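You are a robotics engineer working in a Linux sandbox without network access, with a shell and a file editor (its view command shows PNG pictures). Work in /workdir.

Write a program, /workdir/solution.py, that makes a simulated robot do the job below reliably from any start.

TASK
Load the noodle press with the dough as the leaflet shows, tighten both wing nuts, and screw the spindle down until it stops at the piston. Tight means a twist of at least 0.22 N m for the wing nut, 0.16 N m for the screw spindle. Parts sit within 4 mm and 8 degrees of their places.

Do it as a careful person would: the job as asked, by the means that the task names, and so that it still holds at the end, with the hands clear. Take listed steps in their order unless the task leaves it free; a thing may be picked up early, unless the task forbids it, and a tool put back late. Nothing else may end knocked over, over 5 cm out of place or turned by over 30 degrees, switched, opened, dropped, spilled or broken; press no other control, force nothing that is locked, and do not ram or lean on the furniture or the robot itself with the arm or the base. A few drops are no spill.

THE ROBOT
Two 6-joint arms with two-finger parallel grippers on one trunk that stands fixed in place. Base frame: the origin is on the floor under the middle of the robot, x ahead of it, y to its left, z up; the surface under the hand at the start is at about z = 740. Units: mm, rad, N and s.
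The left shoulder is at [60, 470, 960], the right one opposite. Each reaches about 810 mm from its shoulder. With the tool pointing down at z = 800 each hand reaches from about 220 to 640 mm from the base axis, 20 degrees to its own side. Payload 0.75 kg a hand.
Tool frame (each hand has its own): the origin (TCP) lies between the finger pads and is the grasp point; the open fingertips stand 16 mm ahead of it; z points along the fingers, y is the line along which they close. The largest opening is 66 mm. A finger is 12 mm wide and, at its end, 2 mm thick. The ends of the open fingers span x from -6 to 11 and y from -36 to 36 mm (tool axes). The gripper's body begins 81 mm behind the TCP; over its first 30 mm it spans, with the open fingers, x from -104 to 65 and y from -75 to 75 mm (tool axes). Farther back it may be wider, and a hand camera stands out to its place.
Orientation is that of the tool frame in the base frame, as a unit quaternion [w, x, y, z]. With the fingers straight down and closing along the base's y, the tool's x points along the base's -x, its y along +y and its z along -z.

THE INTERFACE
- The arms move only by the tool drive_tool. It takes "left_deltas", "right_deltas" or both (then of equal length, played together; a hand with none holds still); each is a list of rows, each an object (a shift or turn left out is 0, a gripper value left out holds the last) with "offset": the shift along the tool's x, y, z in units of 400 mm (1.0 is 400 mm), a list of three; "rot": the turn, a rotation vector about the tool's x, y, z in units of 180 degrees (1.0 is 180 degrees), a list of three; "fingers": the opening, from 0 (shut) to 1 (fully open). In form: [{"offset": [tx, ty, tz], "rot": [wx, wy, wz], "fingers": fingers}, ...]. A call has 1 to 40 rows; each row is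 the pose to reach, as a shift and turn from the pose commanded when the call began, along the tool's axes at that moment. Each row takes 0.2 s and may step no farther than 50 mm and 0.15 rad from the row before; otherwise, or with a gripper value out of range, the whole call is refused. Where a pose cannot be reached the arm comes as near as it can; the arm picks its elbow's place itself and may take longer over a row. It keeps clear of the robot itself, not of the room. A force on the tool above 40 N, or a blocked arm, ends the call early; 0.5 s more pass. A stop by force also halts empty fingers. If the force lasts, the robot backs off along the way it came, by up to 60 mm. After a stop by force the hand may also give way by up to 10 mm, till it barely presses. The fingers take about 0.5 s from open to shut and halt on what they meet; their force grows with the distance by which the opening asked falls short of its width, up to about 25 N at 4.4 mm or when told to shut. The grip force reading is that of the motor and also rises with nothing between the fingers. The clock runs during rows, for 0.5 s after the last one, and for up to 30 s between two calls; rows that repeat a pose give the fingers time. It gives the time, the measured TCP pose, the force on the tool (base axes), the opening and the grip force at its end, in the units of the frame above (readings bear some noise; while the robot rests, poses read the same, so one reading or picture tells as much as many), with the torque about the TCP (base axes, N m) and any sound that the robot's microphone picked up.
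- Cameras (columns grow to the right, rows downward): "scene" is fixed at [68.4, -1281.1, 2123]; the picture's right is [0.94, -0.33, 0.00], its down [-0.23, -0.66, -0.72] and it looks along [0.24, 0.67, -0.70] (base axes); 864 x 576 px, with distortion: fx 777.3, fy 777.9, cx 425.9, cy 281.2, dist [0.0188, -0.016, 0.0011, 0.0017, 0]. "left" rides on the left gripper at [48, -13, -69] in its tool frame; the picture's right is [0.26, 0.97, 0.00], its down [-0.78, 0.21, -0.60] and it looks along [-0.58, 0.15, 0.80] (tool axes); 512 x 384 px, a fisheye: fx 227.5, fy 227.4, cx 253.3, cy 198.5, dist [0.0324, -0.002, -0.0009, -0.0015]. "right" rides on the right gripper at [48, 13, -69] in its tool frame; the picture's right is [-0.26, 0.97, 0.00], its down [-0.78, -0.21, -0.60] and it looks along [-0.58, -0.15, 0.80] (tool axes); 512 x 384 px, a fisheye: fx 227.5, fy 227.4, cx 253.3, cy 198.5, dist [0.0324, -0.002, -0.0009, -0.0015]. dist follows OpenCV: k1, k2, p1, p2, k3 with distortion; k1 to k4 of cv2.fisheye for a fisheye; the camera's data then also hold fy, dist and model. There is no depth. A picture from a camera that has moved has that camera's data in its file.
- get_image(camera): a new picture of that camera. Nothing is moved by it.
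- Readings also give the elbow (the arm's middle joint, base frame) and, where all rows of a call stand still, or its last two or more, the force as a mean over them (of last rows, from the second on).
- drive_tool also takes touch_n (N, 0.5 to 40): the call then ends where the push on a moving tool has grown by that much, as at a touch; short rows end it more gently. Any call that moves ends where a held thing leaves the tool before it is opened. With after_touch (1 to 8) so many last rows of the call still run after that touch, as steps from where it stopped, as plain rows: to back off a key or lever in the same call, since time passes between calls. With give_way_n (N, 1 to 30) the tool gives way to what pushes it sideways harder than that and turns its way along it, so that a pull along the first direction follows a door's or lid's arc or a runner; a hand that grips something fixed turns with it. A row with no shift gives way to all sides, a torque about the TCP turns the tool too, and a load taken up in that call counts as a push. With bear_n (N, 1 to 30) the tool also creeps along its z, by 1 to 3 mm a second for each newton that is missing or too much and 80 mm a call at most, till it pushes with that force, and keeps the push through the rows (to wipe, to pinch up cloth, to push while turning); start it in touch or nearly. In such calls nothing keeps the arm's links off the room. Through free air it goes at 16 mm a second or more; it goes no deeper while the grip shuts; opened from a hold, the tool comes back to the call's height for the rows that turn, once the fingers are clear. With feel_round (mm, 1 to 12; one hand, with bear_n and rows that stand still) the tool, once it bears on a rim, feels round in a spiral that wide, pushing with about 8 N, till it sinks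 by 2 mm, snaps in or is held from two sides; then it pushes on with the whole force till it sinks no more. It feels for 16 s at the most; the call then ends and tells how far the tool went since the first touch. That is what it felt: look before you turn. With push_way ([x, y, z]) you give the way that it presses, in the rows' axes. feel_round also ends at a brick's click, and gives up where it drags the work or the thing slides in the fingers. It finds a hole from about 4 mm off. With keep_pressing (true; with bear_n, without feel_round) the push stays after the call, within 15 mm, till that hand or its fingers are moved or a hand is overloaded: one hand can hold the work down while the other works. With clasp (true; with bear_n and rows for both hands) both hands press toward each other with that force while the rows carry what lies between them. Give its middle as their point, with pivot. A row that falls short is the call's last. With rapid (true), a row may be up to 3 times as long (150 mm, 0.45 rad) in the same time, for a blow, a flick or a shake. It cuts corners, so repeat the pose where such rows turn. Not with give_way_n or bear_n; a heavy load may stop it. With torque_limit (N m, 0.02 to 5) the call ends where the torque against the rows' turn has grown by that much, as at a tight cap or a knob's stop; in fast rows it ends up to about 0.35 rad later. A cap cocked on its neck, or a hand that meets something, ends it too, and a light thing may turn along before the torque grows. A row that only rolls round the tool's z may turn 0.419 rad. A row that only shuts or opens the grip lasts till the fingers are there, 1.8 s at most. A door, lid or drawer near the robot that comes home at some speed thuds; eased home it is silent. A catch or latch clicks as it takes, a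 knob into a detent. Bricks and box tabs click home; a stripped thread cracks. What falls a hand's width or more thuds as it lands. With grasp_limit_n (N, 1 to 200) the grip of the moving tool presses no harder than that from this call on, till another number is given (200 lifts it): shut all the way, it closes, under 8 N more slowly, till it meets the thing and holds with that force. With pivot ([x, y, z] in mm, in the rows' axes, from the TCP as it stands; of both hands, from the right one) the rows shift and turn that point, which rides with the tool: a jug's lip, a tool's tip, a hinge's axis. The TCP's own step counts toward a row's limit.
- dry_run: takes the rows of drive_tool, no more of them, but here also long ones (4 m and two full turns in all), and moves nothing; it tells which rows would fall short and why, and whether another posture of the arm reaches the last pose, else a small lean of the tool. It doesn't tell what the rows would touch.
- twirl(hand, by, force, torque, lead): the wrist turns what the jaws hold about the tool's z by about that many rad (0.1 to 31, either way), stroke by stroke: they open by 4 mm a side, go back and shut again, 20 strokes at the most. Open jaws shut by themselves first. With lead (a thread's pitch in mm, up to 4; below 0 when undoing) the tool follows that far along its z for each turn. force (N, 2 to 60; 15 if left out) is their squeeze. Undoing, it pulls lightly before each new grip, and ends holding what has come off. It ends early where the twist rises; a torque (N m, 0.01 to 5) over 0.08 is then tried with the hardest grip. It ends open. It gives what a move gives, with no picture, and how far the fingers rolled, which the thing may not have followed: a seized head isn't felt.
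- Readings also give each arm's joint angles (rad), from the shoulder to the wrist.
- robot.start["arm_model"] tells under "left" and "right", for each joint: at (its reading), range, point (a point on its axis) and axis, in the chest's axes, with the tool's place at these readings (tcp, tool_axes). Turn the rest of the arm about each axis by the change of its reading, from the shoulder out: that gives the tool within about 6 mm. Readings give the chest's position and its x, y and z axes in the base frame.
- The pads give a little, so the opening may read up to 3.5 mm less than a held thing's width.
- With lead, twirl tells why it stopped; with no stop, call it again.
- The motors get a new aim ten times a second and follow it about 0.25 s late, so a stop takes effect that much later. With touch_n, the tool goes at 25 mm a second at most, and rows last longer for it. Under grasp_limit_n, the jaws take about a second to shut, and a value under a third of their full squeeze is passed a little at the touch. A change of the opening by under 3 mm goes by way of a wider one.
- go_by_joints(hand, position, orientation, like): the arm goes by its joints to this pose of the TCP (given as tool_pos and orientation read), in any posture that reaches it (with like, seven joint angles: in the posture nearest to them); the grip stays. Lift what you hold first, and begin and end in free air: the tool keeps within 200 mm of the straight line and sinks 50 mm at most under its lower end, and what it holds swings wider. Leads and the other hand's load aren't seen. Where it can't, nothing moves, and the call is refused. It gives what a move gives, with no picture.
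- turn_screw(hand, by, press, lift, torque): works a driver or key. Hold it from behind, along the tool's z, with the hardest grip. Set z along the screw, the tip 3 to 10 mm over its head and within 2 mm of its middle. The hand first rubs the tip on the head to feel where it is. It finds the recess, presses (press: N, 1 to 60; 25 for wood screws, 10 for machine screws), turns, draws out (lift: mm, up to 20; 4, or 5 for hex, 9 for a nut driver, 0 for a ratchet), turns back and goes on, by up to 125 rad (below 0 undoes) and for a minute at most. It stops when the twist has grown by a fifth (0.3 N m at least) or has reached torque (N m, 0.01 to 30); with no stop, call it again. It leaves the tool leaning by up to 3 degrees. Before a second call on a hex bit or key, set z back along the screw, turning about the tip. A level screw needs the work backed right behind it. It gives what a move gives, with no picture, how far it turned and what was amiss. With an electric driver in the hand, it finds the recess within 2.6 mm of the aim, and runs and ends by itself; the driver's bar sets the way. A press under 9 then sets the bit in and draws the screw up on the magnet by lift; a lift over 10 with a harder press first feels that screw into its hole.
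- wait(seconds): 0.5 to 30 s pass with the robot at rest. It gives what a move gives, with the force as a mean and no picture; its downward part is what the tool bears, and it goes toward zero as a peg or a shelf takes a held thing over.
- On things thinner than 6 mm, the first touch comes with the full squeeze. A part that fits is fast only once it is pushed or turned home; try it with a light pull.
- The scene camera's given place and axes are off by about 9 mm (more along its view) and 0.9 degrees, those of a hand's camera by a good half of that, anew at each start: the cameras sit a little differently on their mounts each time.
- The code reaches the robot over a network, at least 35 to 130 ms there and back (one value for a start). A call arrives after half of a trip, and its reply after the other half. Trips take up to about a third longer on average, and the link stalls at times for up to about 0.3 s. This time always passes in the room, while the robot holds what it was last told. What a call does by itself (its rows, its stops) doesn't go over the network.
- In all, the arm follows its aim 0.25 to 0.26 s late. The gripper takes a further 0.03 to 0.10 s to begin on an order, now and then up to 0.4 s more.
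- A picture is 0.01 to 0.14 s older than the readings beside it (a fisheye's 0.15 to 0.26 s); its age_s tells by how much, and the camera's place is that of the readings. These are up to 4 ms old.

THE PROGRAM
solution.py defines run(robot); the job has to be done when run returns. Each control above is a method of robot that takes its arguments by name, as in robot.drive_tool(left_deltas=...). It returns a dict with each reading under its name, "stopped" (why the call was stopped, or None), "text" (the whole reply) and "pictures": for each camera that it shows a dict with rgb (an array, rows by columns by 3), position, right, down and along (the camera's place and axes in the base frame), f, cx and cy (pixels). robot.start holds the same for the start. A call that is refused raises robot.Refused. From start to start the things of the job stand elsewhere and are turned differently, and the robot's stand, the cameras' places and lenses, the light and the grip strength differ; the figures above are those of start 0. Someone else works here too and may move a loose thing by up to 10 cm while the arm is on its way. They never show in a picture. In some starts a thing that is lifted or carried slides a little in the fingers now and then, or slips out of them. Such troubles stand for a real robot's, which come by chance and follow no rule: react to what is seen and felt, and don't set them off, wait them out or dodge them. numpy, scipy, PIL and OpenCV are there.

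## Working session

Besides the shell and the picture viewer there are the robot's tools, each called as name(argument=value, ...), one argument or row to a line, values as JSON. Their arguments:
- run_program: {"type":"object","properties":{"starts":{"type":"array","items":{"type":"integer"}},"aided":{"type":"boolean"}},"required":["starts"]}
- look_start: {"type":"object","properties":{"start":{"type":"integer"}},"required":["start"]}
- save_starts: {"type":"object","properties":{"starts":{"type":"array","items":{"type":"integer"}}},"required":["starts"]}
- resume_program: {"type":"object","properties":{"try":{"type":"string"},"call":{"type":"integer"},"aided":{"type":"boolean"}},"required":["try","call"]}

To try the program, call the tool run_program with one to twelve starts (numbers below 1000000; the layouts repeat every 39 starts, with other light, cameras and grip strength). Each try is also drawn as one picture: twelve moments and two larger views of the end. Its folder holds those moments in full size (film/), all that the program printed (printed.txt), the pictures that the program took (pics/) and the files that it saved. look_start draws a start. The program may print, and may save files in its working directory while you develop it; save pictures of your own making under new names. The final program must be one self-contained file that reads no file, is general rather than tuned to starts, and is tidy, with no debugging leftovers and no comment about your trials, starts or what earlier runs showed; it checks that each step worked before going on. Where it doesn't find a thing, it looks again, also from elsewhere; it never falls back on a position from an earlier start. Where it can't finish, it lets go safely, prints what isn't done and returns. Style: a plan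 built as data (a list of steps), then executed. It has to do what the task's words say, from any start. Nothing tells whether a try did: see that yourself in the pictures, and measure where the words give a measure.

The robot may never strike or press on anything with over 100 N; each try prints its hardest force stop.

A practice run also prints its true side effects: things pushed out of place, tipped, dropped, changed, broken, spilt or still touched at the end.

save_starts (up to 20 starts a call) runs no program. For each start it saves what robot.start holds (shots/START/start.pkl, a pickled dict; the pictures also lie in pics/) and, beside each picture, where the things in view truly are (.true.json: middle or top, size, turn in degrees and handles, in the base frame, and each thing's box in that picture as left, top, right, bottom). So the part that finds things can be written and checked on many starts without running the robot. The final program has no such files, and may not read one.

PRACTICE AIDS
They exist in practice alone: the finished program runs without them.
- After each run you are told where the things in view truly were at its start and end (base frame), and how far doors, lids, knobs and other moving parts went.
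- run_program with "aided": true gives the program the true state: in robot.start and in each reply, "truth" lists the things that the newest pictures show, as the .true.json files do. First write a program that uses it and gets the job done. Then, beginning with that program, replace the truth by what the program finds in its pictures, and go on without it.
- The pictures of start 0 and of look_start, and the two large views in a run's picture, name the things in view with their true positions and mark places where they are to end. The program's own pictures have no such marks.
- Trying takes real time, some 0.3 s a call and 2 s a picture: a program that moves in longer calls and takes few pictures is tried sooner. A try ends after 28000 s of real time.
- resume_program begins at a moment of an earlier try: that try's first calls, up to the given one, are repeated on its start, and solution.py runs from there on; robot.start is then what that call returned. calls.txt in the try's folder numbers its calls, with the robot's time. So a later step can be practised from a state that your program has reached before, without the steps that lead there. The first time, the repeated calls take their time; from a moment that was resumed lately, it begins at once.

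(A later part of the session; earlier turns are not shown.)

```bash
cd /workdir && sed -n '/DROP/,$p' runs/057_start428/trace.txt | head -60; cat tmp/sheet.py
```

```text
#44 t101 DROP disc 2 45 [579.6 202.  843.6]
#45 t103   grip [(0.0, 24.5)] F [[6.4, -1.7, -2.5]]
#45 t103 RECOVER dropped on purpose
#54 t121   sight disc p20 0.97 [502.4 244. ] -0.0 d [-0.  -0.1] TRUE [503.0, 244.0] z0.0 yaw-84.0 tilt0
#54 t121   sight disc p20 0.97 [502.4 244.1] -0.0 d [-0.   0.1] TRUE [503.0, 244.0] z0.0 yaw-84.0 tilt0
#54 t121   sight disc p20 0.96 [502.4 244.1] -0.0 d [0.1 0. ] TRUE [503.0, 244.0] z0.0 yaw-84.0 tilt0
#54 t121  find disc True
#54 t121  plan disc left merit 1.3 lean -42 side 0 yaw -180
#56 t129   sight disc p21 0.97 [500.2 244.2] 165.0 d [-2.3  0.1] TRUE [503.0, 244.0] z0.0 yaw-84.0 tilt0
#57 t132   alight hop30 [ 0.6  0.8  2.8  0.1 -0.  -0.1] F [-7.2, 4.3, 9.5]
#58 t134   alight hop10 [ 1.3  0.   2.5 -0.1 -0.4  0.2] F [-9.1, 3.4, 10.3]
#59 t136   alight hop10 [-0.8 -0.9  2.8 -0.1 -0.  -0.4] F [-14.4, 7.4, 16.5]
#60 t136   sight disc p22 0.97 [500.5 244.2] 165.0 d [0.3 0. ] TRUE [503.0, 244.0] z0.0 yaw-84.0 tilt0
#61 t138   alight hop10 [-0.5 -1.9  2.7 -0.2 -0.1 -0.2] F [-9.6, 4.0, 13.2]
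#62 t140   grip [(51.2, 32.9)] F [[-4.3, 2.1, 6.5]]
#64 t141   held disc p23 0.95  d [-0.9  0.1 -0.6 -0.  -0.  -0. ]  tilt 0.8 TRUE [502.0, 246.0] z29.0 yaw-84.0 tilt1
#65 t143 STOPPED stopped in row 7 (left hand): the held thing left the tool; the commanded pose is now the measured one
#65 t143 RECOVER stopped in row 7 (left hand): the held thing left the tool; the commanded pose is now the measured one
#75 t163  find disc False
#100 t216  find disc False
#100 t216 RECOVER the disc is not to be seen
#107 t256  find disc False
#132 t308  find disc False
#132 t308 ENOUGH [('noodle disc', [406.0, 318.0, 744.0]), ('press barrel', [324.0, 71.0, 775.0]), ('rice dough roll', [510.0, 371.0, 762.0]), ('piston', [377.0, -212.0, 762.0]), ('bridge bar', [500.0, -208.0, 750.0]), ('wing nut', [342.0, -360.0, 752.0]), ('wing nut', [596.0, -357.0, 752.0]), ('screw spindle', [642.0, 154.0, 786.0]), ('press stand', [544.0, -30.0, 844.0]), ('steel saucer', [410.0, 312.0, 745.0])]
import sys,glob,os,cv2,numpy as np
run,a,b=sys.argv[1],int(sys.argv[2]),int(sys.argv[3]); cols=int(sys.argv[4]) if len(sys.argv)>4 else 4
calls=[l.split() for l in open(f'/workdir/runs/{run}/calls.txt')]
looks=[(int(c[0]),c[1]) for c in calls if c[-1]=='get_image']
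pics=[p for p in sorted(glob.glob(f'/workdir/runs/{run}/pics/*.png')) if not os.path.basename(p).startswith('000')]
T=[]
for (n,t),p in zip(looks,pics):
    if a<=n<=b:
        im=cv2.resize(cv2.imread(p),(400,300),interpolation=cv2.INTER_AREA); cv2.putText(im,f'#{n} {t}s {os.path.basename(p)[4]}',(4,18),0,0.6,(0,255,255),2); T.append(im)
while len(T)%cols: T.append(T[0]*0)
cv2.imwrite('/workdir/tmp/m.png',np.vstack([np.hstack(T[i:i+cols]) for i in range(0,len(T),cols)])); print(len(T),len(looks),len(pics))
```

```bash
cd /workdir && python3 tmp/sheet.py 057_start413 46 72 4 && cp tmp/m.png tmp/m1.png && python3 tmp/sheet.py 057_start428 56 76 4
```

```text
12 57 57
8 53 53
```

View /workdir/tmp/m1.png

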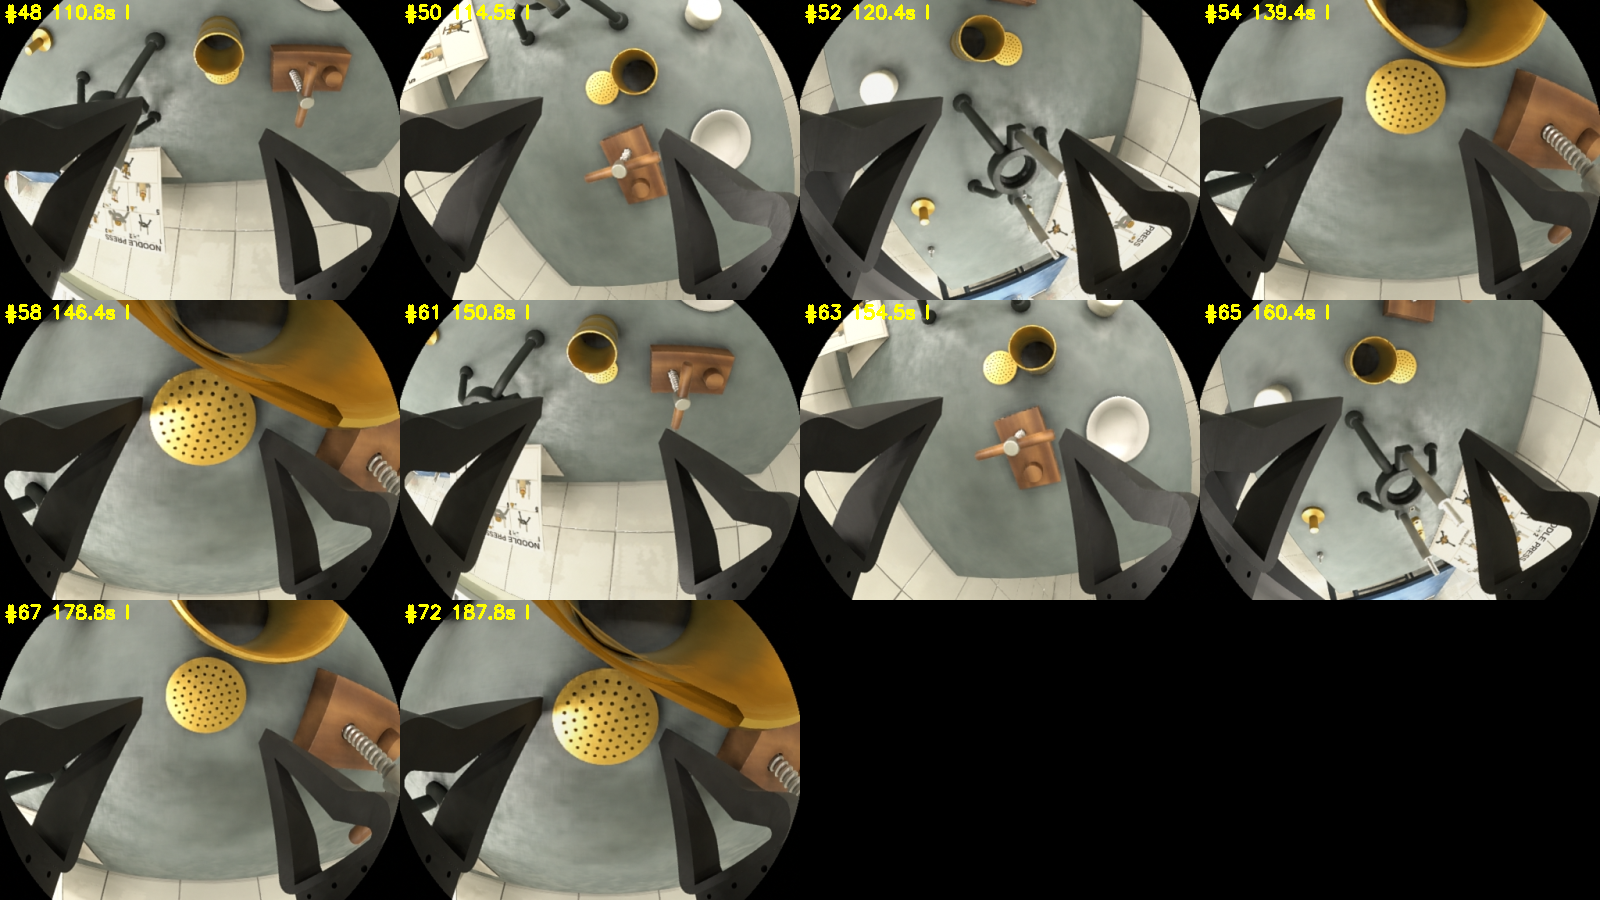

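View /workdir/tmp/m.png

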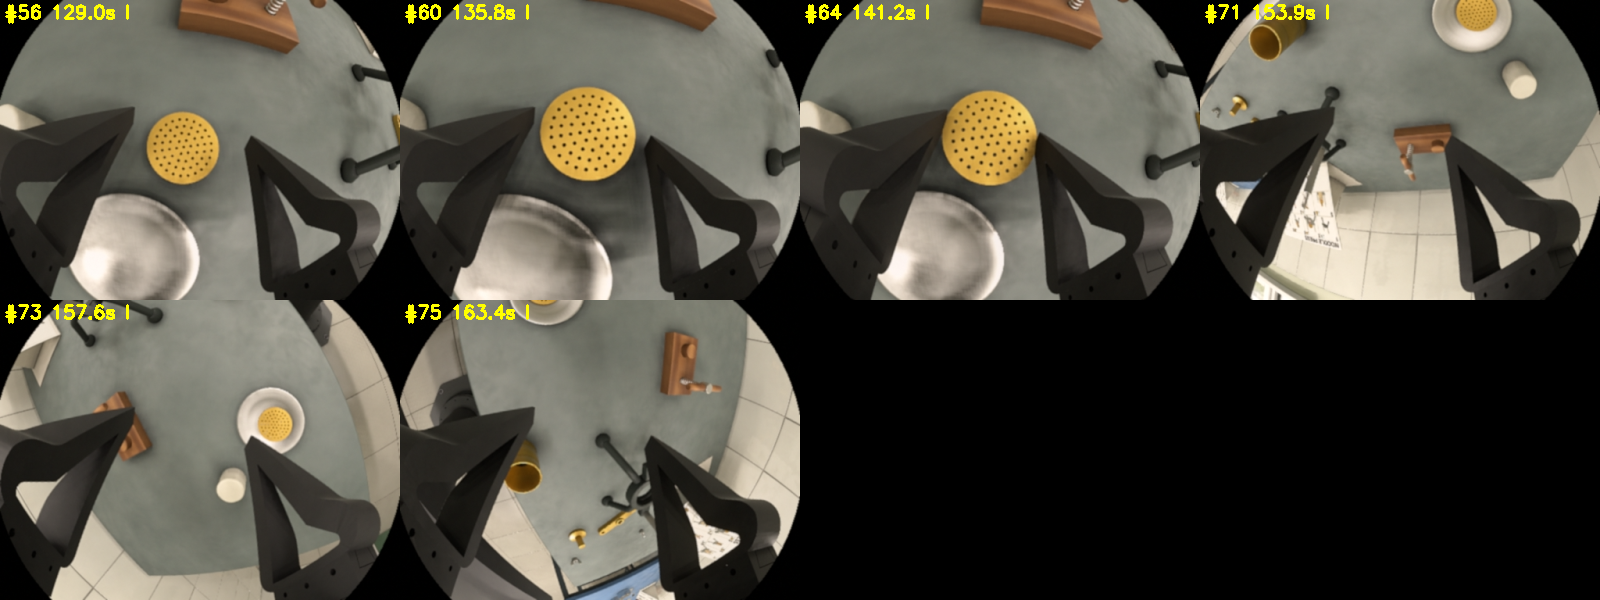

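```bash
cd /workdir && cat parts.py && cat plan.py
```

```text
from geo import *
from kin import *


# ---------------------------------------------------------------- shapes, each with its origin under its middle

STUD_SPACING, LEDGE, RING_TOP, SHOULDER, STUD_TOP = 58.0, 83.0, 97.1, 181.0, 208.0


def stand_shape():
    solids = [Tube(IRON, (0, 0, LEDGE), (0, 0, RING_TOP), 39.56, 27.77, rims=(1,), count=(60, 3)),
              Tube(IRON, (0, 0, 77.7), (0, 0, LEDGE), 39.56, 21.5, count=(60, 2))]
    for k in (-1, 1):
        y = k * STUD_SPACING
        solids += [Tube(POST, (0, y, 94.6), (0, y, SHOULDER), 6.95, rims=(1,), count=(16, 16)),
                   Tube(STEEL, (0, y, SHOULDER), (0, y, STUD_TOP), 3.6, rims=(1,), count=(12, 8)),
                   box(IRON, (-10.5, k * 36, 82.2), (10.5, k * 67.3, 94.6), (4, 6, 2))]
    for k in range(3):
        out = turn(Z * k * 2 * math.pi / 3) @ X
        knee = out * 59.9 + Z * 74.7
        solids += [Ball(IRON, out * 96.7 + Z * 6.8, 14.5), Ball(IRON, knee, 7.1, 0),
                   Tube(IRON, out * 36 + Z * 84.3, knee, 7.1, rims=(), count=(8, 5)),
                   Tube(IRON, knee, out * 96.7 + Z * 13.9, 7.1, rims=(), count=(8, 18))]
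    return solids


def dough_shape(stuff):
    return [Tube(stuff, (0, 0, 0), (0, 0, 41), 22.1, count=(50, 12))]


def bar_shape():
    solids = [Tube(BRASS, (0, 0, 0), (0, 0, 20), 12.35, 7.1, rims=(1,), count=(32, 2))]
    for k in (-1, 1):
        solids += [Tube(BRASS, (k * STUD_SPACING, 0, 0), (k * STUD_SPACING, 0, 14), 12.86, 4.84, count=(32, 2)),
                   box(BRASS, (k * 7.2, -12.86, 0), (k * 52, 12.86, 14), (14, 0, 0))]
    return solids


def nut_shape(top):
    solids = [Tube(top, (0, 0, 11.7), (0, 0, 11.9), 7.85, 4.35, rims=(1,), count=(28, 0)),
              Tube(STEEL, (0, 0, 1), (0, 0, 11.7), 7.85, 4.35, rims=(), count=(8, 0)),
              Tube(STEEL, (0, 0, 0), (0, 0, 1), 9.9, 4.35, rims=(0,), count=(28, 0))]
    outline = ((8, 0), (20.15, 16.4), (16.15, 23.7), (12.25, 23.7), (11.35, 22), (7.6, 13.2))
    lines = [(face + k, face + k + 1, count) for face in (0, 6) for k, count in enumerate((4, 2, 0, 0, 5))]
    for k in (-1, 1):
        solids += [Hull(STEEL, [(k * x, y, z) for y in (-1.8, 1.8) for x, z in outline], lines),
                   box(top, (k * 12.25, -1.8, 23.7), (k * 16.15, 1.8, 24), (2, 2, 0))]
    return solids


def spindle_shape():
    return [Tube(STEEL, (0, 0, 0), (0, 0, 68), 6.0, rims=(0,), count=(16, 16)),
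            Tube(STEEL, (0, 0, 68), (0, 0, 89.6), 9.2, rims=(1,), count=(30, 5)),
            *(Tube(WOOD, (k * 9, 0, 81), (k * 50, 0, 81), 6.4, rims=(1,), count=(16, 20)) for k in (-1, 1))]


def fingers_shape(width):
    solids = []
    for k in (-1, 1):
        corners = [(-0.9, -0.14, 15.3), (9.05, -0.14, 15.3), (-0.9, 1.36, 15.3), (9.05, 1.36, 15.3),
                   (-23.1, 6, -45), (21.55, 6, -45), (-23.1, 22, -45), (21.55, 27.4, -45)]
        inner, lines = width / 2, [(0, 1, 8), (0, 4, 30), (3, 7, 30), (1, 3, 1)]
        solids += [Hull(FINGER, [(x, k * (inner + y), z) for x, y, z in corners], lines),
                   Tube(FINGER, *((17.6, k * (inner + y), -50.3) for y in (7.1, 25.4)), 10.25, count=(40, 10)),
                   box(FINGER, (-22, k * (inner + 8), -85), (22, k * (inner + 24), -52))]
    return solids


SHAPES = {
    'stand': stand_shape(),
    'disc': [Tube(BRASS, (0, 0, 0), (0, 0, 4), 26.5, count=(60, 2))],
    'barrel': [Tube(BRASS, (0, 0, 0), (0, 0, 69.8), 26.8, 24.95, count=(60, 16))],
    'dough': dough_shape(DOUGH),
    'piston': [Tube(BRASS, (0, 0, 0), (0, 0, 7), 24.1, count=(60, 2)),
               Tube(BRASS, (0, 0, 7), (0, 0, 42.9), 8.9, rims=(1,), count=(24, 10))],
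    'bar': bar_shape(),
    'nut': nut_shape(SHINE),
    'spindle': spindle_shape(),
    'block': [box(WOOD, (-60.3, -35.3, 0), (60.3, 35.3, 22), (20, 12, 3))],
    'saucer': [Tube(SHINE, (0, 0, 0), (0, 0, 10), 51.5, rims=(1,), count=(60, 0))],
    'leaflet': [Hull(DOUGH, [(x, y, z) for y in (-210, 210) for x, z in ((-96.5, 0), (75, 265), (-94, 0))],
                     [(0, 3, 60), (0, 1, 30), (3, 4, 30)])],
}
IN_SHADE = {**SHAPES, 'nut': nut_shape(STEEL), 'dough': dough_shape(SHADED_DOUGH)}
MARKS = {**SHAPES, 'nut': nut_shape(SHINE)[:2] + nut_shape(SHINE)[3:],
         'leaflet': [box(SHINE, (-96.5, -210, 0), (-60, 210, 4)),
                     *(box(DOUGH, (-96.5, k * 180, 0), (-70, k * 210, 4)) for k in (-1, 1))]}


def kind_of(name):
    return name.split()[0]


def skin(solids, pitch=5.0):
    """Points all over the surface of some solids."""
    points = []
    for solid in solids:
        if isinstance(solid, Tube):
            u, v = across(solid.axis)
            count = max(8, int(2 * math.pi * solid.radius / pitch))
            angles = np.linspace(0, 2 * math.pi, count, endpoint=False)[:, None]
            ring = solid.radius * (np.cos(angles) * u + np.sin(angles) * v)
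            points += [ring + centre for centre in np.linspace(solid.a, solid.b, int(solid.length / pitch) + 2)]
        elif isinstance(solid, Ball):
            ways = unit(lattice(*[(shift_of(way), 1, 4) for way in (X, Y, Z)])[:, :3])
            points.append(solid.centre + solid.radius * ways)
        else:
            points += [np.linspace(a, b, int(np.linalg.norm(a - b) / pitch) + 2)
                       for a, b in itertools.combinations(solid.corners, 2)]
    points = np.vstack(points)
    return points[np.unique(np.round(points / (0.4 * pitch)), axis=0, return_index=True)[1]]


SKINS = {kind: skin(solids) for kind, solids in SHAPES.items()}
STANDING = frame(Z * TABLE)
RESTS = {
    'stand': [(upright(0, 0, TABLE, k * 2 * math.pi / 3 - 1), 2 * math.pi / 3) for k in range(3)],
    'leaflet': [(upright(0, 0, TABLE, -0.6), 1.2)],
    'block': [(STANDING, math.pi)],
    'saucer': [(STANDING, 0)],
    'disc': [(frame(Z * (TABLE + 40)), 0)],
    'barrel': [(STANDING, 0)],
    'dough': [(STANDING, 0)],
    'piston': [(STANDING, 0)],
    'bar': [(STANDING, math.pi)],
    'nut': [(STANDING, math.pi)],
    'spindle': [(STANDING, math.pi)],
}
ROUND = ('disc', 'barrel', 'dough', 'piston', 'saucer')


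def toppled(kind, tilt, roll=0):
    """How a part rests on the table when it is rolled about its axis and leans by that many degrees."""
    pose = frame(axes=turn(X * math.radians(tilt)) @ about_z(math.radians(roll)))
    points = carry(pose, SKINS[kind])
    return frame(np.r_[-points[:, :2].mean(axis=0), TABLE - points[:, 2].min()]) @ pose


FALLEN = {
    'disc': [(STANDING, 0)],
    'barrel': [(toppled('barrel', 90), math.pi)],
    'dough': [(upright(0, 0, 0, k * math.pi / 8) @ toppled('dough', 90), 0) for k in range(8)],
    'piston': [(toppled('piston', 112), 2 * math.pi)],
    'bar': [(toppled('bar', 90), 2 * math.pi)],
    'nut': [(upright(0, 0, 0, k * math.pi / 6) @ toppled('nut', tilt, roll), 0)
            for tilt, roll in ((90, 0), (120, 0), (58, 90)) for k in range(12)],
    'spindle': [(toppled('spindle', 87), 2 * math.pi), (frame(Z * (TABLE + 24)), math.pi)],
}


def any_rests(kind):
    """A choice of all the ways in which a part may lean on other things."""
    tilts = range(0, 91 if kind in ('disc', 'barrel', 'dough') else 121, 15 if kind == 'disc' else 22)
    return [(toppled(kind, tilt, roll), 2 * math.pi) for tilt in tilts
            for roll in range(0, 180 if tilt and kind not in ROUND else 1, 45)]
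from geo import *
from kin import *
from parts import *
from arm import *


# ---------------------------------------------------------------- room to move

PLATE = box(IRON, (-500, -640, 0), (197, 640, 862))
TENT = Hull(DOUGH, [(x, y, z) for y in (-212, 212) for x, z in ((-98, 0), (75, 268), (100, 0))])
AMPLE, LAST_RESORT, RISE = 12.0, -32.0, 35.0


@functools.lru_cache(None)
def hand_shape(hand, width):
    """The gripper with its camera and wrist: the faces of each convex piece, and points on their edges."""
    y = -13 * SIDE[hand]
    solids = [solid for solid in fingers_shape(width) if isinstance(solid, Hull)][::2]
    solids += [box(FINGER, (-27, k * (width / 2 + 7), -80), (28, k * (width / 2 + 27), -41)) for k in (-1, 1)]
    solids += [box(FINGER, low, high) for low, high in (
        ((-25, -75, -105), (25, 75, -76)), ((25, y - 15, -98), (66, y + 15, -72)),
        ((-38, -38, -235), (38, 38, -85)), ((-113, -25, -145), (-35, 25, -97)))]
    firsts = np.cumsum([0] + [len(solid.faces) for solid in solids[:-1]])
    return np.vstack([solid.faces for solid in solids]), firsts, skin(solids, 40.0)


def over_table(hand, pose, width):
    """How near the gripper comes to the table, its fingertips counting as 10 mm shorter."""
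    edges = hand_shape(hand, round(width))[2]
    return (carry(pose, edges)[:, 2] - TABLE + 10 * (edges[:, 2] > 0)).min()


def comfort(hand, pose, far=597.0):
    """How easily an arm holds a pose: zero at best, and very low where it can't."""
    q, span = np.abs(joints_for(hand, pose)), stretch(hand, pose)
    if not (215 < span < far and q[1] < 1.185 and q[3] < 2.72 and 0.25 < q[4] < 2.1 and q[5] < 2.72):
        return -999.0
    return -0.7 * q[3] - 0.2 * q[5] - max(0.0, span - 560) / 15 - 40 * max(0.0, q[1] - 1.1)


class Room:
    """All that a hand has to keep clear of."""

    def __init__(self, things, *skip):
        self.points = np.vstack([-1e3 * Z] + [carry(pose, SKINS[kind_of(name)]) for name, pose in things.items()
                                              if name not in skip + ('leaflet',)])
        self.tree = cKDTree(self.points)
        self.walls = [PLATE.faces] + ([TENT.faces @ inverse(things['leaflet'])] if 'leaflet' in things else [])

    def off_walls(self, points):
        return min((points @ faces[:, :3].T + faces[:, 3]).max(axis=1).min() for faces in self.walls)

    def round(self, points, far=30.0):
        """How near some points come to anything but the table."""
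        return min(self.tree.query(points, distance_upper_bound=far)[0].min(), self.off_walls(points), far)

    def round_hand(self, hand, pose, width):
        """How near the gripper and the forearm come to anything; the fingertips may come close to the table."""
        faces, firsts, edges = hand_shape(hand, round(width))
        points = carry(inverse(pose), self.points)
        points = points[(points[:, 2] < 40) & (np.abs(points[:, 1]) < 100) & (np.abs(points[:, 0] + 25) < 115)]
        depths = np.maximum.reduceat(points @ faces[:, :3].T + faces[:, 3], firsts, axis=1)
        elbow, wrist = chain(hand, joints_for(hand, pose))[1][2:4]
        return min(depths.min(initial=25.0), self.off_walls(carry(pose, edges)), over_table(hand, pose, width),
                   self.round(np.linspace(wrist, elbow, 8), 70.0) - 42)

    def merit(self, hand, poses, width):
        """How good some poses are to pass through, by the least room and the least comfort among them."""
        ease = min(comfort(hand, pose, 601) for pose in poses)
        return ease if ease < -99 else ease / 2 + min([AMPLE] + [self.round_hand(hand, pose, width) for pose in poses])


def eased(poses, shift=38.0, spin=0.125):
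    """Where along a list of poses, from 0 to 1, the rows lie that start and end gently."""
    steps = np.array([gap(b, a) for a, b in zip(poses, poses[1:])])
    cost = np.maximum(np.linalg.norm(steps[:, :3], axis=1) / shift, np.linalg.norm(steps[:, 3:], axis=1) / spin)
    run = np.r_[0, np.cumsum(cost + 1e-6)]
    count = np.arange(1, math.ceil(run[-1]) + 4)
    speed = np.minimum(np.minimum(count, count[::-1]), 3)
    return np.interp(np.cumsum(speed) / speed.sum() * run[-1], run, np.linspace(0, 1, len(poses)))


ARCHES = list(itertools.product((0, 25, 50, 110, 190, 300), (0, 110, 240), (0, 130), (0, 130, 240, -130, -240)))


def arch(hand, start, end, height, back, inward, front):
    """Rows along a curve in the joints' space; it bulges up, back along the tool, inward, and at its end along x."""
    def handle(pose, front):
        rise = min(max(start[2, 3], end[2, 3]) + height - pose[2, 3], 2.5 * height)
        outward = unit((pose[:3, 3] - shoulder(hand)) * [1, 1, 0])
        return nudge(pose, shift_of(rise * Z - back * pose[:3, 2] - front * X - inward * outward))

    def along(times):
        weights = [((1 - t) ** 3, 3 * t * (1 - t) ** 2, 3 * t * t * (1 - t), t ** 3) for t in times]
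        return [chain(hand, joints)[0] for joints in weights @ knots]

    knots = np.array([joints_for(hand, pose) for pose in (start, handle(start, 0), handle(end, front), end)])
    return along(eased(along(np.linspace(0, 1, 25))))


def plan_route(room, hand, start, end, width, load=None):
    """Rows along a low arch that leaves room for the hand and for the points of its load, slower where it is tight."""
    def room_at(pose):
        q, points = np.abs(joints_for(hand, pose)), None if load is None else carry(pose, load)
        free = np.inf if load is None else min(room.round(points), points[:, 2].min() - TABLE)
        strained = q[1] > 1.21 or q[4] < 0.12 or max(q[3], q[5]) > 2.9
        return min(free, room.round_hand(hand, pose, width)) - 99 * strained

    def cost(bulge):
        return np.abs(bulge) @ ((1, 1, 1, 1.5) if load is None else (2, 1.5, 0.7, 0.5)) / 70

    ends, best = [(pose, min(room_at(pose), 13.0)) for pose in (start, end)], (-np.inf, None, None, None)
    fewest = len(arch(hand, start, end, 0, 0, 0, 0))
    for bulge in sorted(ARCHES, key=cost):
        if -cost(bulge) < best[0]:
            break
        poses = arch(hand, start, end, *bulge)
        frees = [room_at(pose) for pose in poses]
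        needs = [min(22.0, *(free - 1 + 0.12 * np.linalg.norm(gap(pose, other)[:3]) for other, free in ends))
                 for pose in poses]
        spare = min(np.subtract(frees, needs))
        merit = min(spare, 0) - cost(bulge) - max(len(poses) - fewest - 8, 0) / 10
        best = max(best, (merit, spare, poses, frees), key=lambda entry: entry[0])
    _, spare, poses, frees = best
    if spare < -12 and min(frees) < 5:
        raise Trouble('no clear way for the %s hand' % hand)
    return [row for a, b, free in zip([start] + poses, poses, frees)
            for row in between(a, b, rows_needed(a, b, max(2 * free - 10, 10), 1))]


def viewpoints(room, hand, place, distance, best_lean):
    """Poses from which a hand's camera sees a place, each from another side."""
    toward, poses = bearing(hand, place), []
    for swing, aside in ((0, 0), (1.3, -0.7), (-1.3, 0.7)):
        leans = sorted(np.arange(0.2, 1.0, 0.1), key=lambda lean: abs(lean - best_lean))
        for lean, back in itertools.product(leans, (distance, distance + 60, distance + 120)):
            pose = pointing(place, toward + swing, lean, toward + aside) @ frame(-Z * back)
            if comfort(hand, pose) > -99 and room.round_hand(hand, pose, OPEN) > 22:
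                poses.append(pose)
                break
    return poses


# ---------------------------------------------------------------- how each part is held, and where it goes

# Heights are those of the fingertips over a part's foot; cost is how much less a grip is liked;
# askew is the most by which the pads leave a part leaning toward one of them, in degrees.
Grip = namedtuple('Grip', 'tips ahead width opening release force ways leans floor cost along crosswise askew',
                  defaults=((-63, 63), 1.0, 0, 0, False, 5))
GRIPS = {
    'disc': [Grip(-3, 11.5, 53, 66, 63, 200, 24, (-49, 35), -1.5),
             Grip(0, 11.5, 48, 62, 63, 200, 24, (-49, 35), cost=5, along=16)],
    'barrel': [Grip(50, 8, 53.6, 66, 62, 200, 24, (-77, 77))],
    'dough': [Grip(29, 8, 44, 62, 53, 15, 24, (-77, 77))],
    'piston': [Grip(27, 8, 17.8, 42, 28, 200, 24, (-112, 112)), Grip(11, 10, 48.2, 64, 58, 200, 24, (133, 161))],
    'bar': [Grip(2, 11, 25, 46, 38, 200, 2)],
    'nut': [Grip(3, 10, 17.7, 40, 34, 200, 2), Grip(9, 10, 39, 56, 52, 15, 2, (-119, 119), 0.0, 9, crosswise=True),
            Grip(16, 10, 39, 56, 52, 15, 2, (126, 234), 0.0, 9, crosswise=True)],
    'spindle': [Grip(68, 6, 18, 44, 34, 200, 2), Grip(72, 6, 12.8, 40, 30, 200, 2, cost=6.5, along=26, askew=18),
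                Grip(33, 8, 12, 34, 28, 200, 2, (-77, 77), cost=14, crosswise=True)],
}

# A seat lies y aside of the middle of the thing it is on. Heights over the table are those of a part's foot:
# where it enters, where it is let go, and where it comes to rest.
Seat = namedtuple('Seat', 'on y entry release rest play yaws')
ANY_YAW = np.radians(np.arange(-180, 180, 10))
SEATS = {
    'disc': Seat('stand', 0, RING_TOP, RING_TOP + 4.5, LEDGE, 1.2, ANY_YAW),
    'barrel': Seat('stand', 0, RING_TOP, 85.5, 87, 0.9, ANY_YAW),
    'dough': Seat('barrel', 0, 157, 138, 87, 2.5, ANY_YAW),
    'piston': Seat('barrel', 0, 157, 134, 132, 0.9, ANY_YAW),
    'bar': Seat('stand', 0, STUD_TOP, SHOULDER - 0.5, SHOULDER, 0.9, np.radians([-90, 90])),
    'nut 1': Seat('stand', STUD_SPACING, STUD_TOP, 201, 202, 0.8, np.radians([-120, -90, -60])),
    'nut 2': Seat('stand', -STUD_SPACING, STUD_TOP, 201, 202, 0.8, np.radians([60, 90, 120])),
    'spindle': Seat('bar', 0, 201, 187, 188, 1.0, ANY_YAW),
}
Carry = namedtuple('Carry', 'merit hand grip turn grasp yaw', defaults=[None] * 5)


def pinch(tips, ahead, lean, side=0.0, pad=4.0):
    """The tool's pose on a thing's axis: fingertips at that height, closing along y, leant about y and then about x."""
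    axes = turn(X * side) @ pointing((0, 0, 0), 0, lean)[:3, :3]
    lowest = min((axes @ [x, 0, 15.3])[2] for x in (-1, 9))
    return frame(Z * (tips - lowest + 14 * abs(side)) - axes @ [pad, 0, ahead] * [1, 1, 0], axes)


def squared(hold, grip):
    """A hold after the pads have turned the part as nearly square to them as they do."""
    askew, pads = math.asin(hold[1, 2]), frame((4, 0, grip.ahead))
    excess = askew - np.clip(askew, *np.radians([-grip.askew, grip.askew]))
    return pads @ frame(axes=turn(unit(np.cross(Y, hold[:3, 2])) * excess)) @ inverse(pads) @ hold


def off_table(pose, floor):
    """The tool's pose, raised as far as its fingertips need to be that high over the table."""
    return lifted(pose, max(0.0, TABLE + floor - carry(pose, [(-1, 0, 15.3), (9, 0, 15.3)])[:, 2].min()))


def seat_pose(things, name, height, yaw):
    """A part's pose at that height over its seat."""
    stand, seat = things['stand'], SEATS[name]
    x, y, _ = carry(inverse(stand), things[seat.on][:3, 3])
    return stand @ upright(x, y + seat.y, height, yaw)


def plan_put(room, things, name, hand, grip, hold):
    """The best turn of a held part on its seat, after its merit."""
    seat = SEATS[name]
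    heights = seat.release + 6, seat.release + RISE, seat.entry + 25
    return max((room.merit(hand, [seat_pose(things, name, height, yaw) @ inverse(hold) for height in heights],
                           grip.release), yaw) for yaw in seat.yaws)


def like_turns(name, ways):
    """The turns that leave a part as it looks: about its axis, and for some end over end."""
    turns = [upright(0, 0, 0, 2 * math.pi * k / ways) for k in range(ways)]
    if name in ('disc', 'barrel', 'dough'):
        turns += [frame(Z * SHAPES[name][0].length, turn(X * math.pi)) @ spin for spin in turns]
    return turns


def plan_carry(things, name, least=-16.0, hands=tuple(SIDE), to_seat=True):
    """The hand and the grasp that leave the most room where a part is taken and where it goes, with the least lean."""
    room, best = Room(things, name), Carry(least)
    options = [(grip.cost + abs(wrap(lean, 360)) / 12 + 1.5 * (lean > 10) + abs(side) / 2.5, *np.radians([lean, side]), grip)
               for grip in GRIPS[kind_of(name)] for lean in range(grip.leans[0], grip.leans[1] + 1, 7)
               for side in range(-18, 19, 6) if abs(side) <= grip.askew or not (to_seat or name in ROUND)]
    for (cost, lean, side, grip), hand in itertools.product(sorted(options, key=lambda option: option[0]), hands):
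        if AMPLE - cost < best.merit + 0.5:
            break
        turns = like_turns(name, grip.ways)
        spot = upright(-np.sign(lean) * grip.along, 0, 0, grip.crosswise * math.pi / 2)
        grasp = spot @ pinch(grip.tips, grip.ahead, lean, side)
        takes = [off_table(things[name] @ like @ grasp, grip.floor) for like in turns]
        merits = np.array([room.merit(hand, [pose, lifted(pose, RISE)], grip.opening)
                           if pose[2, 2] < -0.3 and abs(pose[2, 1]) < 0.5 else -999 for pose in takes])
        if merits.max() > max(best.merit + cost, 0):
            if to_seat:
                merit, yaw = plan_put(room, things, name, hand, grip, inverse(grasp))
                roll = joints_for(hand, seat_pose(things, name, SEATS[name].entry, yaw) @ grasp)[5]
            else:
                merit, yaw, roll = np.clip(over_table(hand, STANDING @ grasp, OPEN) - 6, 1, AMPLE), 0.0, 0.0
            k = np.argmax(merits - [0.5 * abs(joints_for(hand, pose)[5] - roll) + 20 * abs(pose[2, 1])
                                    for pose in takes])
            if min(merit, merits[k]) > max(best.merit + cost, 0):
                best = Carry(min(merit, merits[k]) - cost, hand, grip, turns[k], grasp, yaw)
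    return best


# ---------------------------------------------------------------- sliding the press

POST_OPENING, BACK_OFF = 38.0, 45.0


def slide_path(corners, pace=12.0):
    """The stand's poses from corner to corner, a row for each."""
    return [pose for a, b in zip(corners, corners[1:]) for pose in between(a, b, rows_needed(a, b, pace, 0.05))]


def with_stand_at(things, riders, pose):
    moved = pose @ inverse(things['stand'])
    return {name: moved @ place if name == 'stand' or name in riders else place for name, place in things.items()}


def plan_post_grasp(things, riders, hand, corners):
    """The best grasp on a hand's post for the whole way, in the stand's frame, after its merit."""
    side, best = SIDE[hand], (-99.0, None)
    path = corners[:1] + slide_path(corners, 60.0)
    rooms = [Room(with_stand_at(things, riders, pose)) for pose in path]
    for height, lean, heading in itertools.product((135, 120), (-40, -55, -70, 40, 55, 70), range(35, 111, 15)):
        yaw = math.radians(-side * heading + 180 * (lean < 0))
        grasp = upright(0, side * STUD_SPACING, 0, yaw) @ pinch(height, 6, math.radians(lean))
        merit = np.inf
        for k, (room, pose) in enumerate(zip(rooms, path)):
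            backs = (0, BACK_OFF) if k in (0, len(path) - 1) else (0,)
            merit = min(merit, room.merit(hand, [pose @ grasp @ frame(-Z * back) for back in backs], POST_OPENING))
            if merit <= best[0]:
                break
        best = max(best, (merit, grasp), key=lambda entry: entry[0])
    return best


def ways_between(start, goal):
    """The stand's ways to a goal, as lists of corners: straight, or round one corner."""
    return ([start, goal], [start, upright(goal[0, 3], start[1, 3], TABLE, yaw_of(start)), goal],
            [start, upright(start[0, 3], goal[1, 3], TABLE, yaw_of(goal)), goal])


def swept(corners):
    """Points of the stand's lower part all along a way, and of the table under it at the end."""
    legs = SKINS['stand'][SKINS['stand'][:, 2] < 100][::3]
    return np.vstack([carry(pose, legs) for pose in slide_path(corners)[1:]] + [carry(corners[-1], legs * [1, 1, 0.1])])


def in_the_way(things, names, corners):
    """Those of the named things that the stand would come too near on its way."""
    points, first = swept(corners), carry(corners[0], SKINS['stand'])
    rooms = {name: Room({name: things[name]}) for name in names}
    return [name for name, room in rooms.items() if room.round(points) < min(14.0, room.round(first) - 1)]


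def plan_holds(things, riders, corners):
    """Each hand's grasp for sliding the stand along a way, or None."""
    grasps = {hand: plan_post_grasp(things, riders, hand, corners) for hand in SIDE}
    if any(merit <= 2 for merit, _ in grasps.values()):
        return None
    return {hand: grasp for hand, (_, grasp) in grasps.items()}


def in_screwing_reach(stand, slack=0.0):
    """Whether the right hand, pointing straight down, reaches both studs and well over the spindle."""
    spots = carry(stand, [(0, STUD_SPACING, 245), (0, -STUD_SPACING, 245), (0, 0, 305)])
    return all(380 < stretch('right', pointing(spot, 0)) < 592 + slack for spot in spots)


def spots_round(start, edge, far_x, far_y, far_turn):
    """Places for the stand with all feet on the table; the nearest first."""
    steps = lattice((shift_of(X), far_x, far_x // 10 + 1), (shift_of(Y), far_y, far_y // 10 + 1),
                    (spin_of(Z), far_turn, round(8 * far_turn) + 1))
    steps = sorted(steps, key=lambda step: np.linalg.norm(step[:2]) + 60 * abs(step[5]))
    spots = (nudge(start, step) for step in steps)
    return (spot for spot in spots if carry(spot, SKINS['stand'])[:, 0].min() > edge + 18)


SMALL_PARTS = ('bar', 'nut 1', 'nut 2')


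def plan_work_spot(things, riders, edge):
    """The way to a place where the rest can be fitted, and the small parts that have to be set aside for it."""
    others, best = [name for name in things if name != 'stand' and name not in riders], (np.inf, None, None)
    spots = filter(in_screwing_reach, spots_round(things['stand'], edge, 260, 300, 0.25))
    for count, spot in enumerate(itertools.islice(spots, 40)):
        if count > best[0]:
            break
        layout = with_stand_at(things, riders, spot)
        ways = [(in_the_way(things, others, corners), corners) for corners in ways_between(things['stand'], spot)]
        ways = [(blockers, corners) for blockers, corners in ways if set(blockers) <= set(SMALL_PARTS)]
        if not ways:
            continue
        blockers, corners = min(ways, key=lambda way: len(way[0]))
        if count + 20 * len(blockers) >= best[0]:
            continue
        for name in SMALL_PARTS:
            if name not in blockers and plan_carry(layout, name, 4.0).hand is None:
                blockers.append(name)
            layout[name] = seat_pose(layout, name, SEATS[name].rest, math.pi / 2)
        cost = count + 20 * len(blockers) + 4 * max(0.0, 6 - plan_carry(layout, 'spindle').merit)
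        staying = {name: pose for name, pose in things.items() if name not in blockers}
        if cost < best[0] and plan_holds(staying, riders, corners):
            best = (cost, corners, blockers)
    return best[1:]


def plan_way_aside(things, riders, edge, name, to_seat):
    """The stand's shortest way to a place where it lets a part be taken, or be fitted too; or None.

    Once the barrel is filled, it stays within reach for screwing.
    """
    start, others = things['stand'], [other for other in things if other != 'stand' and other not in riders]
    if name in riders:
        return None
    alone = plan_carry({other: things[other] for other in others}, name, LAST_RESORT, to_seat=False)
    least = 1.0 if to_seat else min(-13.0, alone.merit - 3)
    if alone.hand is None or plan_carry(things, name, least, to_seat=to_seat).hand:
        return None
    spots = (spot for spot in spots_round(start, edge, 160, 160, 0.5)
             if 'piston' not in riders or in_screwing_reach(spot))
    for spot in itertools.islice((spot for spot in spots if not in_the_way(things, others, [start, spot])), 1, 400):
        if (plan_carry(with_stand_at(things, riders, spot), name, least, to_seat=to_seat).hand
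                and plan_holds(things, riders, [start, spot])):
            return [start, spot]
    return None


def free_places(things, name, hand, hold, slant, edge, aside, keep_off=None):
    """Where a held part can be put on the table at that slant, and the tool's pose there; first about so far aside."""
    room, points = Room(things, name), SKINS[kind_of(name)]
    taken = cKDTree(np.vstack([room.points] + ([] if keep_off is None else [keep_off])) * [1, 1, 0])
    for step in sorted(lattice((shift_of(X), 210, 15), (shift_of(Y), 210, 15)), key=np.linalg.norm):
        for yaw in np.radians(range(-150, 180, 60)):
            place = upright(370 + step[0], aside * SIDE[hand] + step[1], TABLE, yaw)
            pose, outline = place @ frame(axes=turn(hold[1, :3] * slant)), carry(place, points)
            tool = lifted(pose, TABLE - carry(pose, points)[:, 2].min()) @ inverse(hold)
            if (outline[:, 0].min() > max(edge + 40, 270) and np.abs(outline[:, 1]).max() < 540
                    and room.off_walls(outline) > 50 and taken.query(outline * [1, 1, 0])[0].min() > 45
                    and room.merit(hand, [tool, lifted(tool, RISE)], OPEN) > 6):
                yield place, tool
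                break
```

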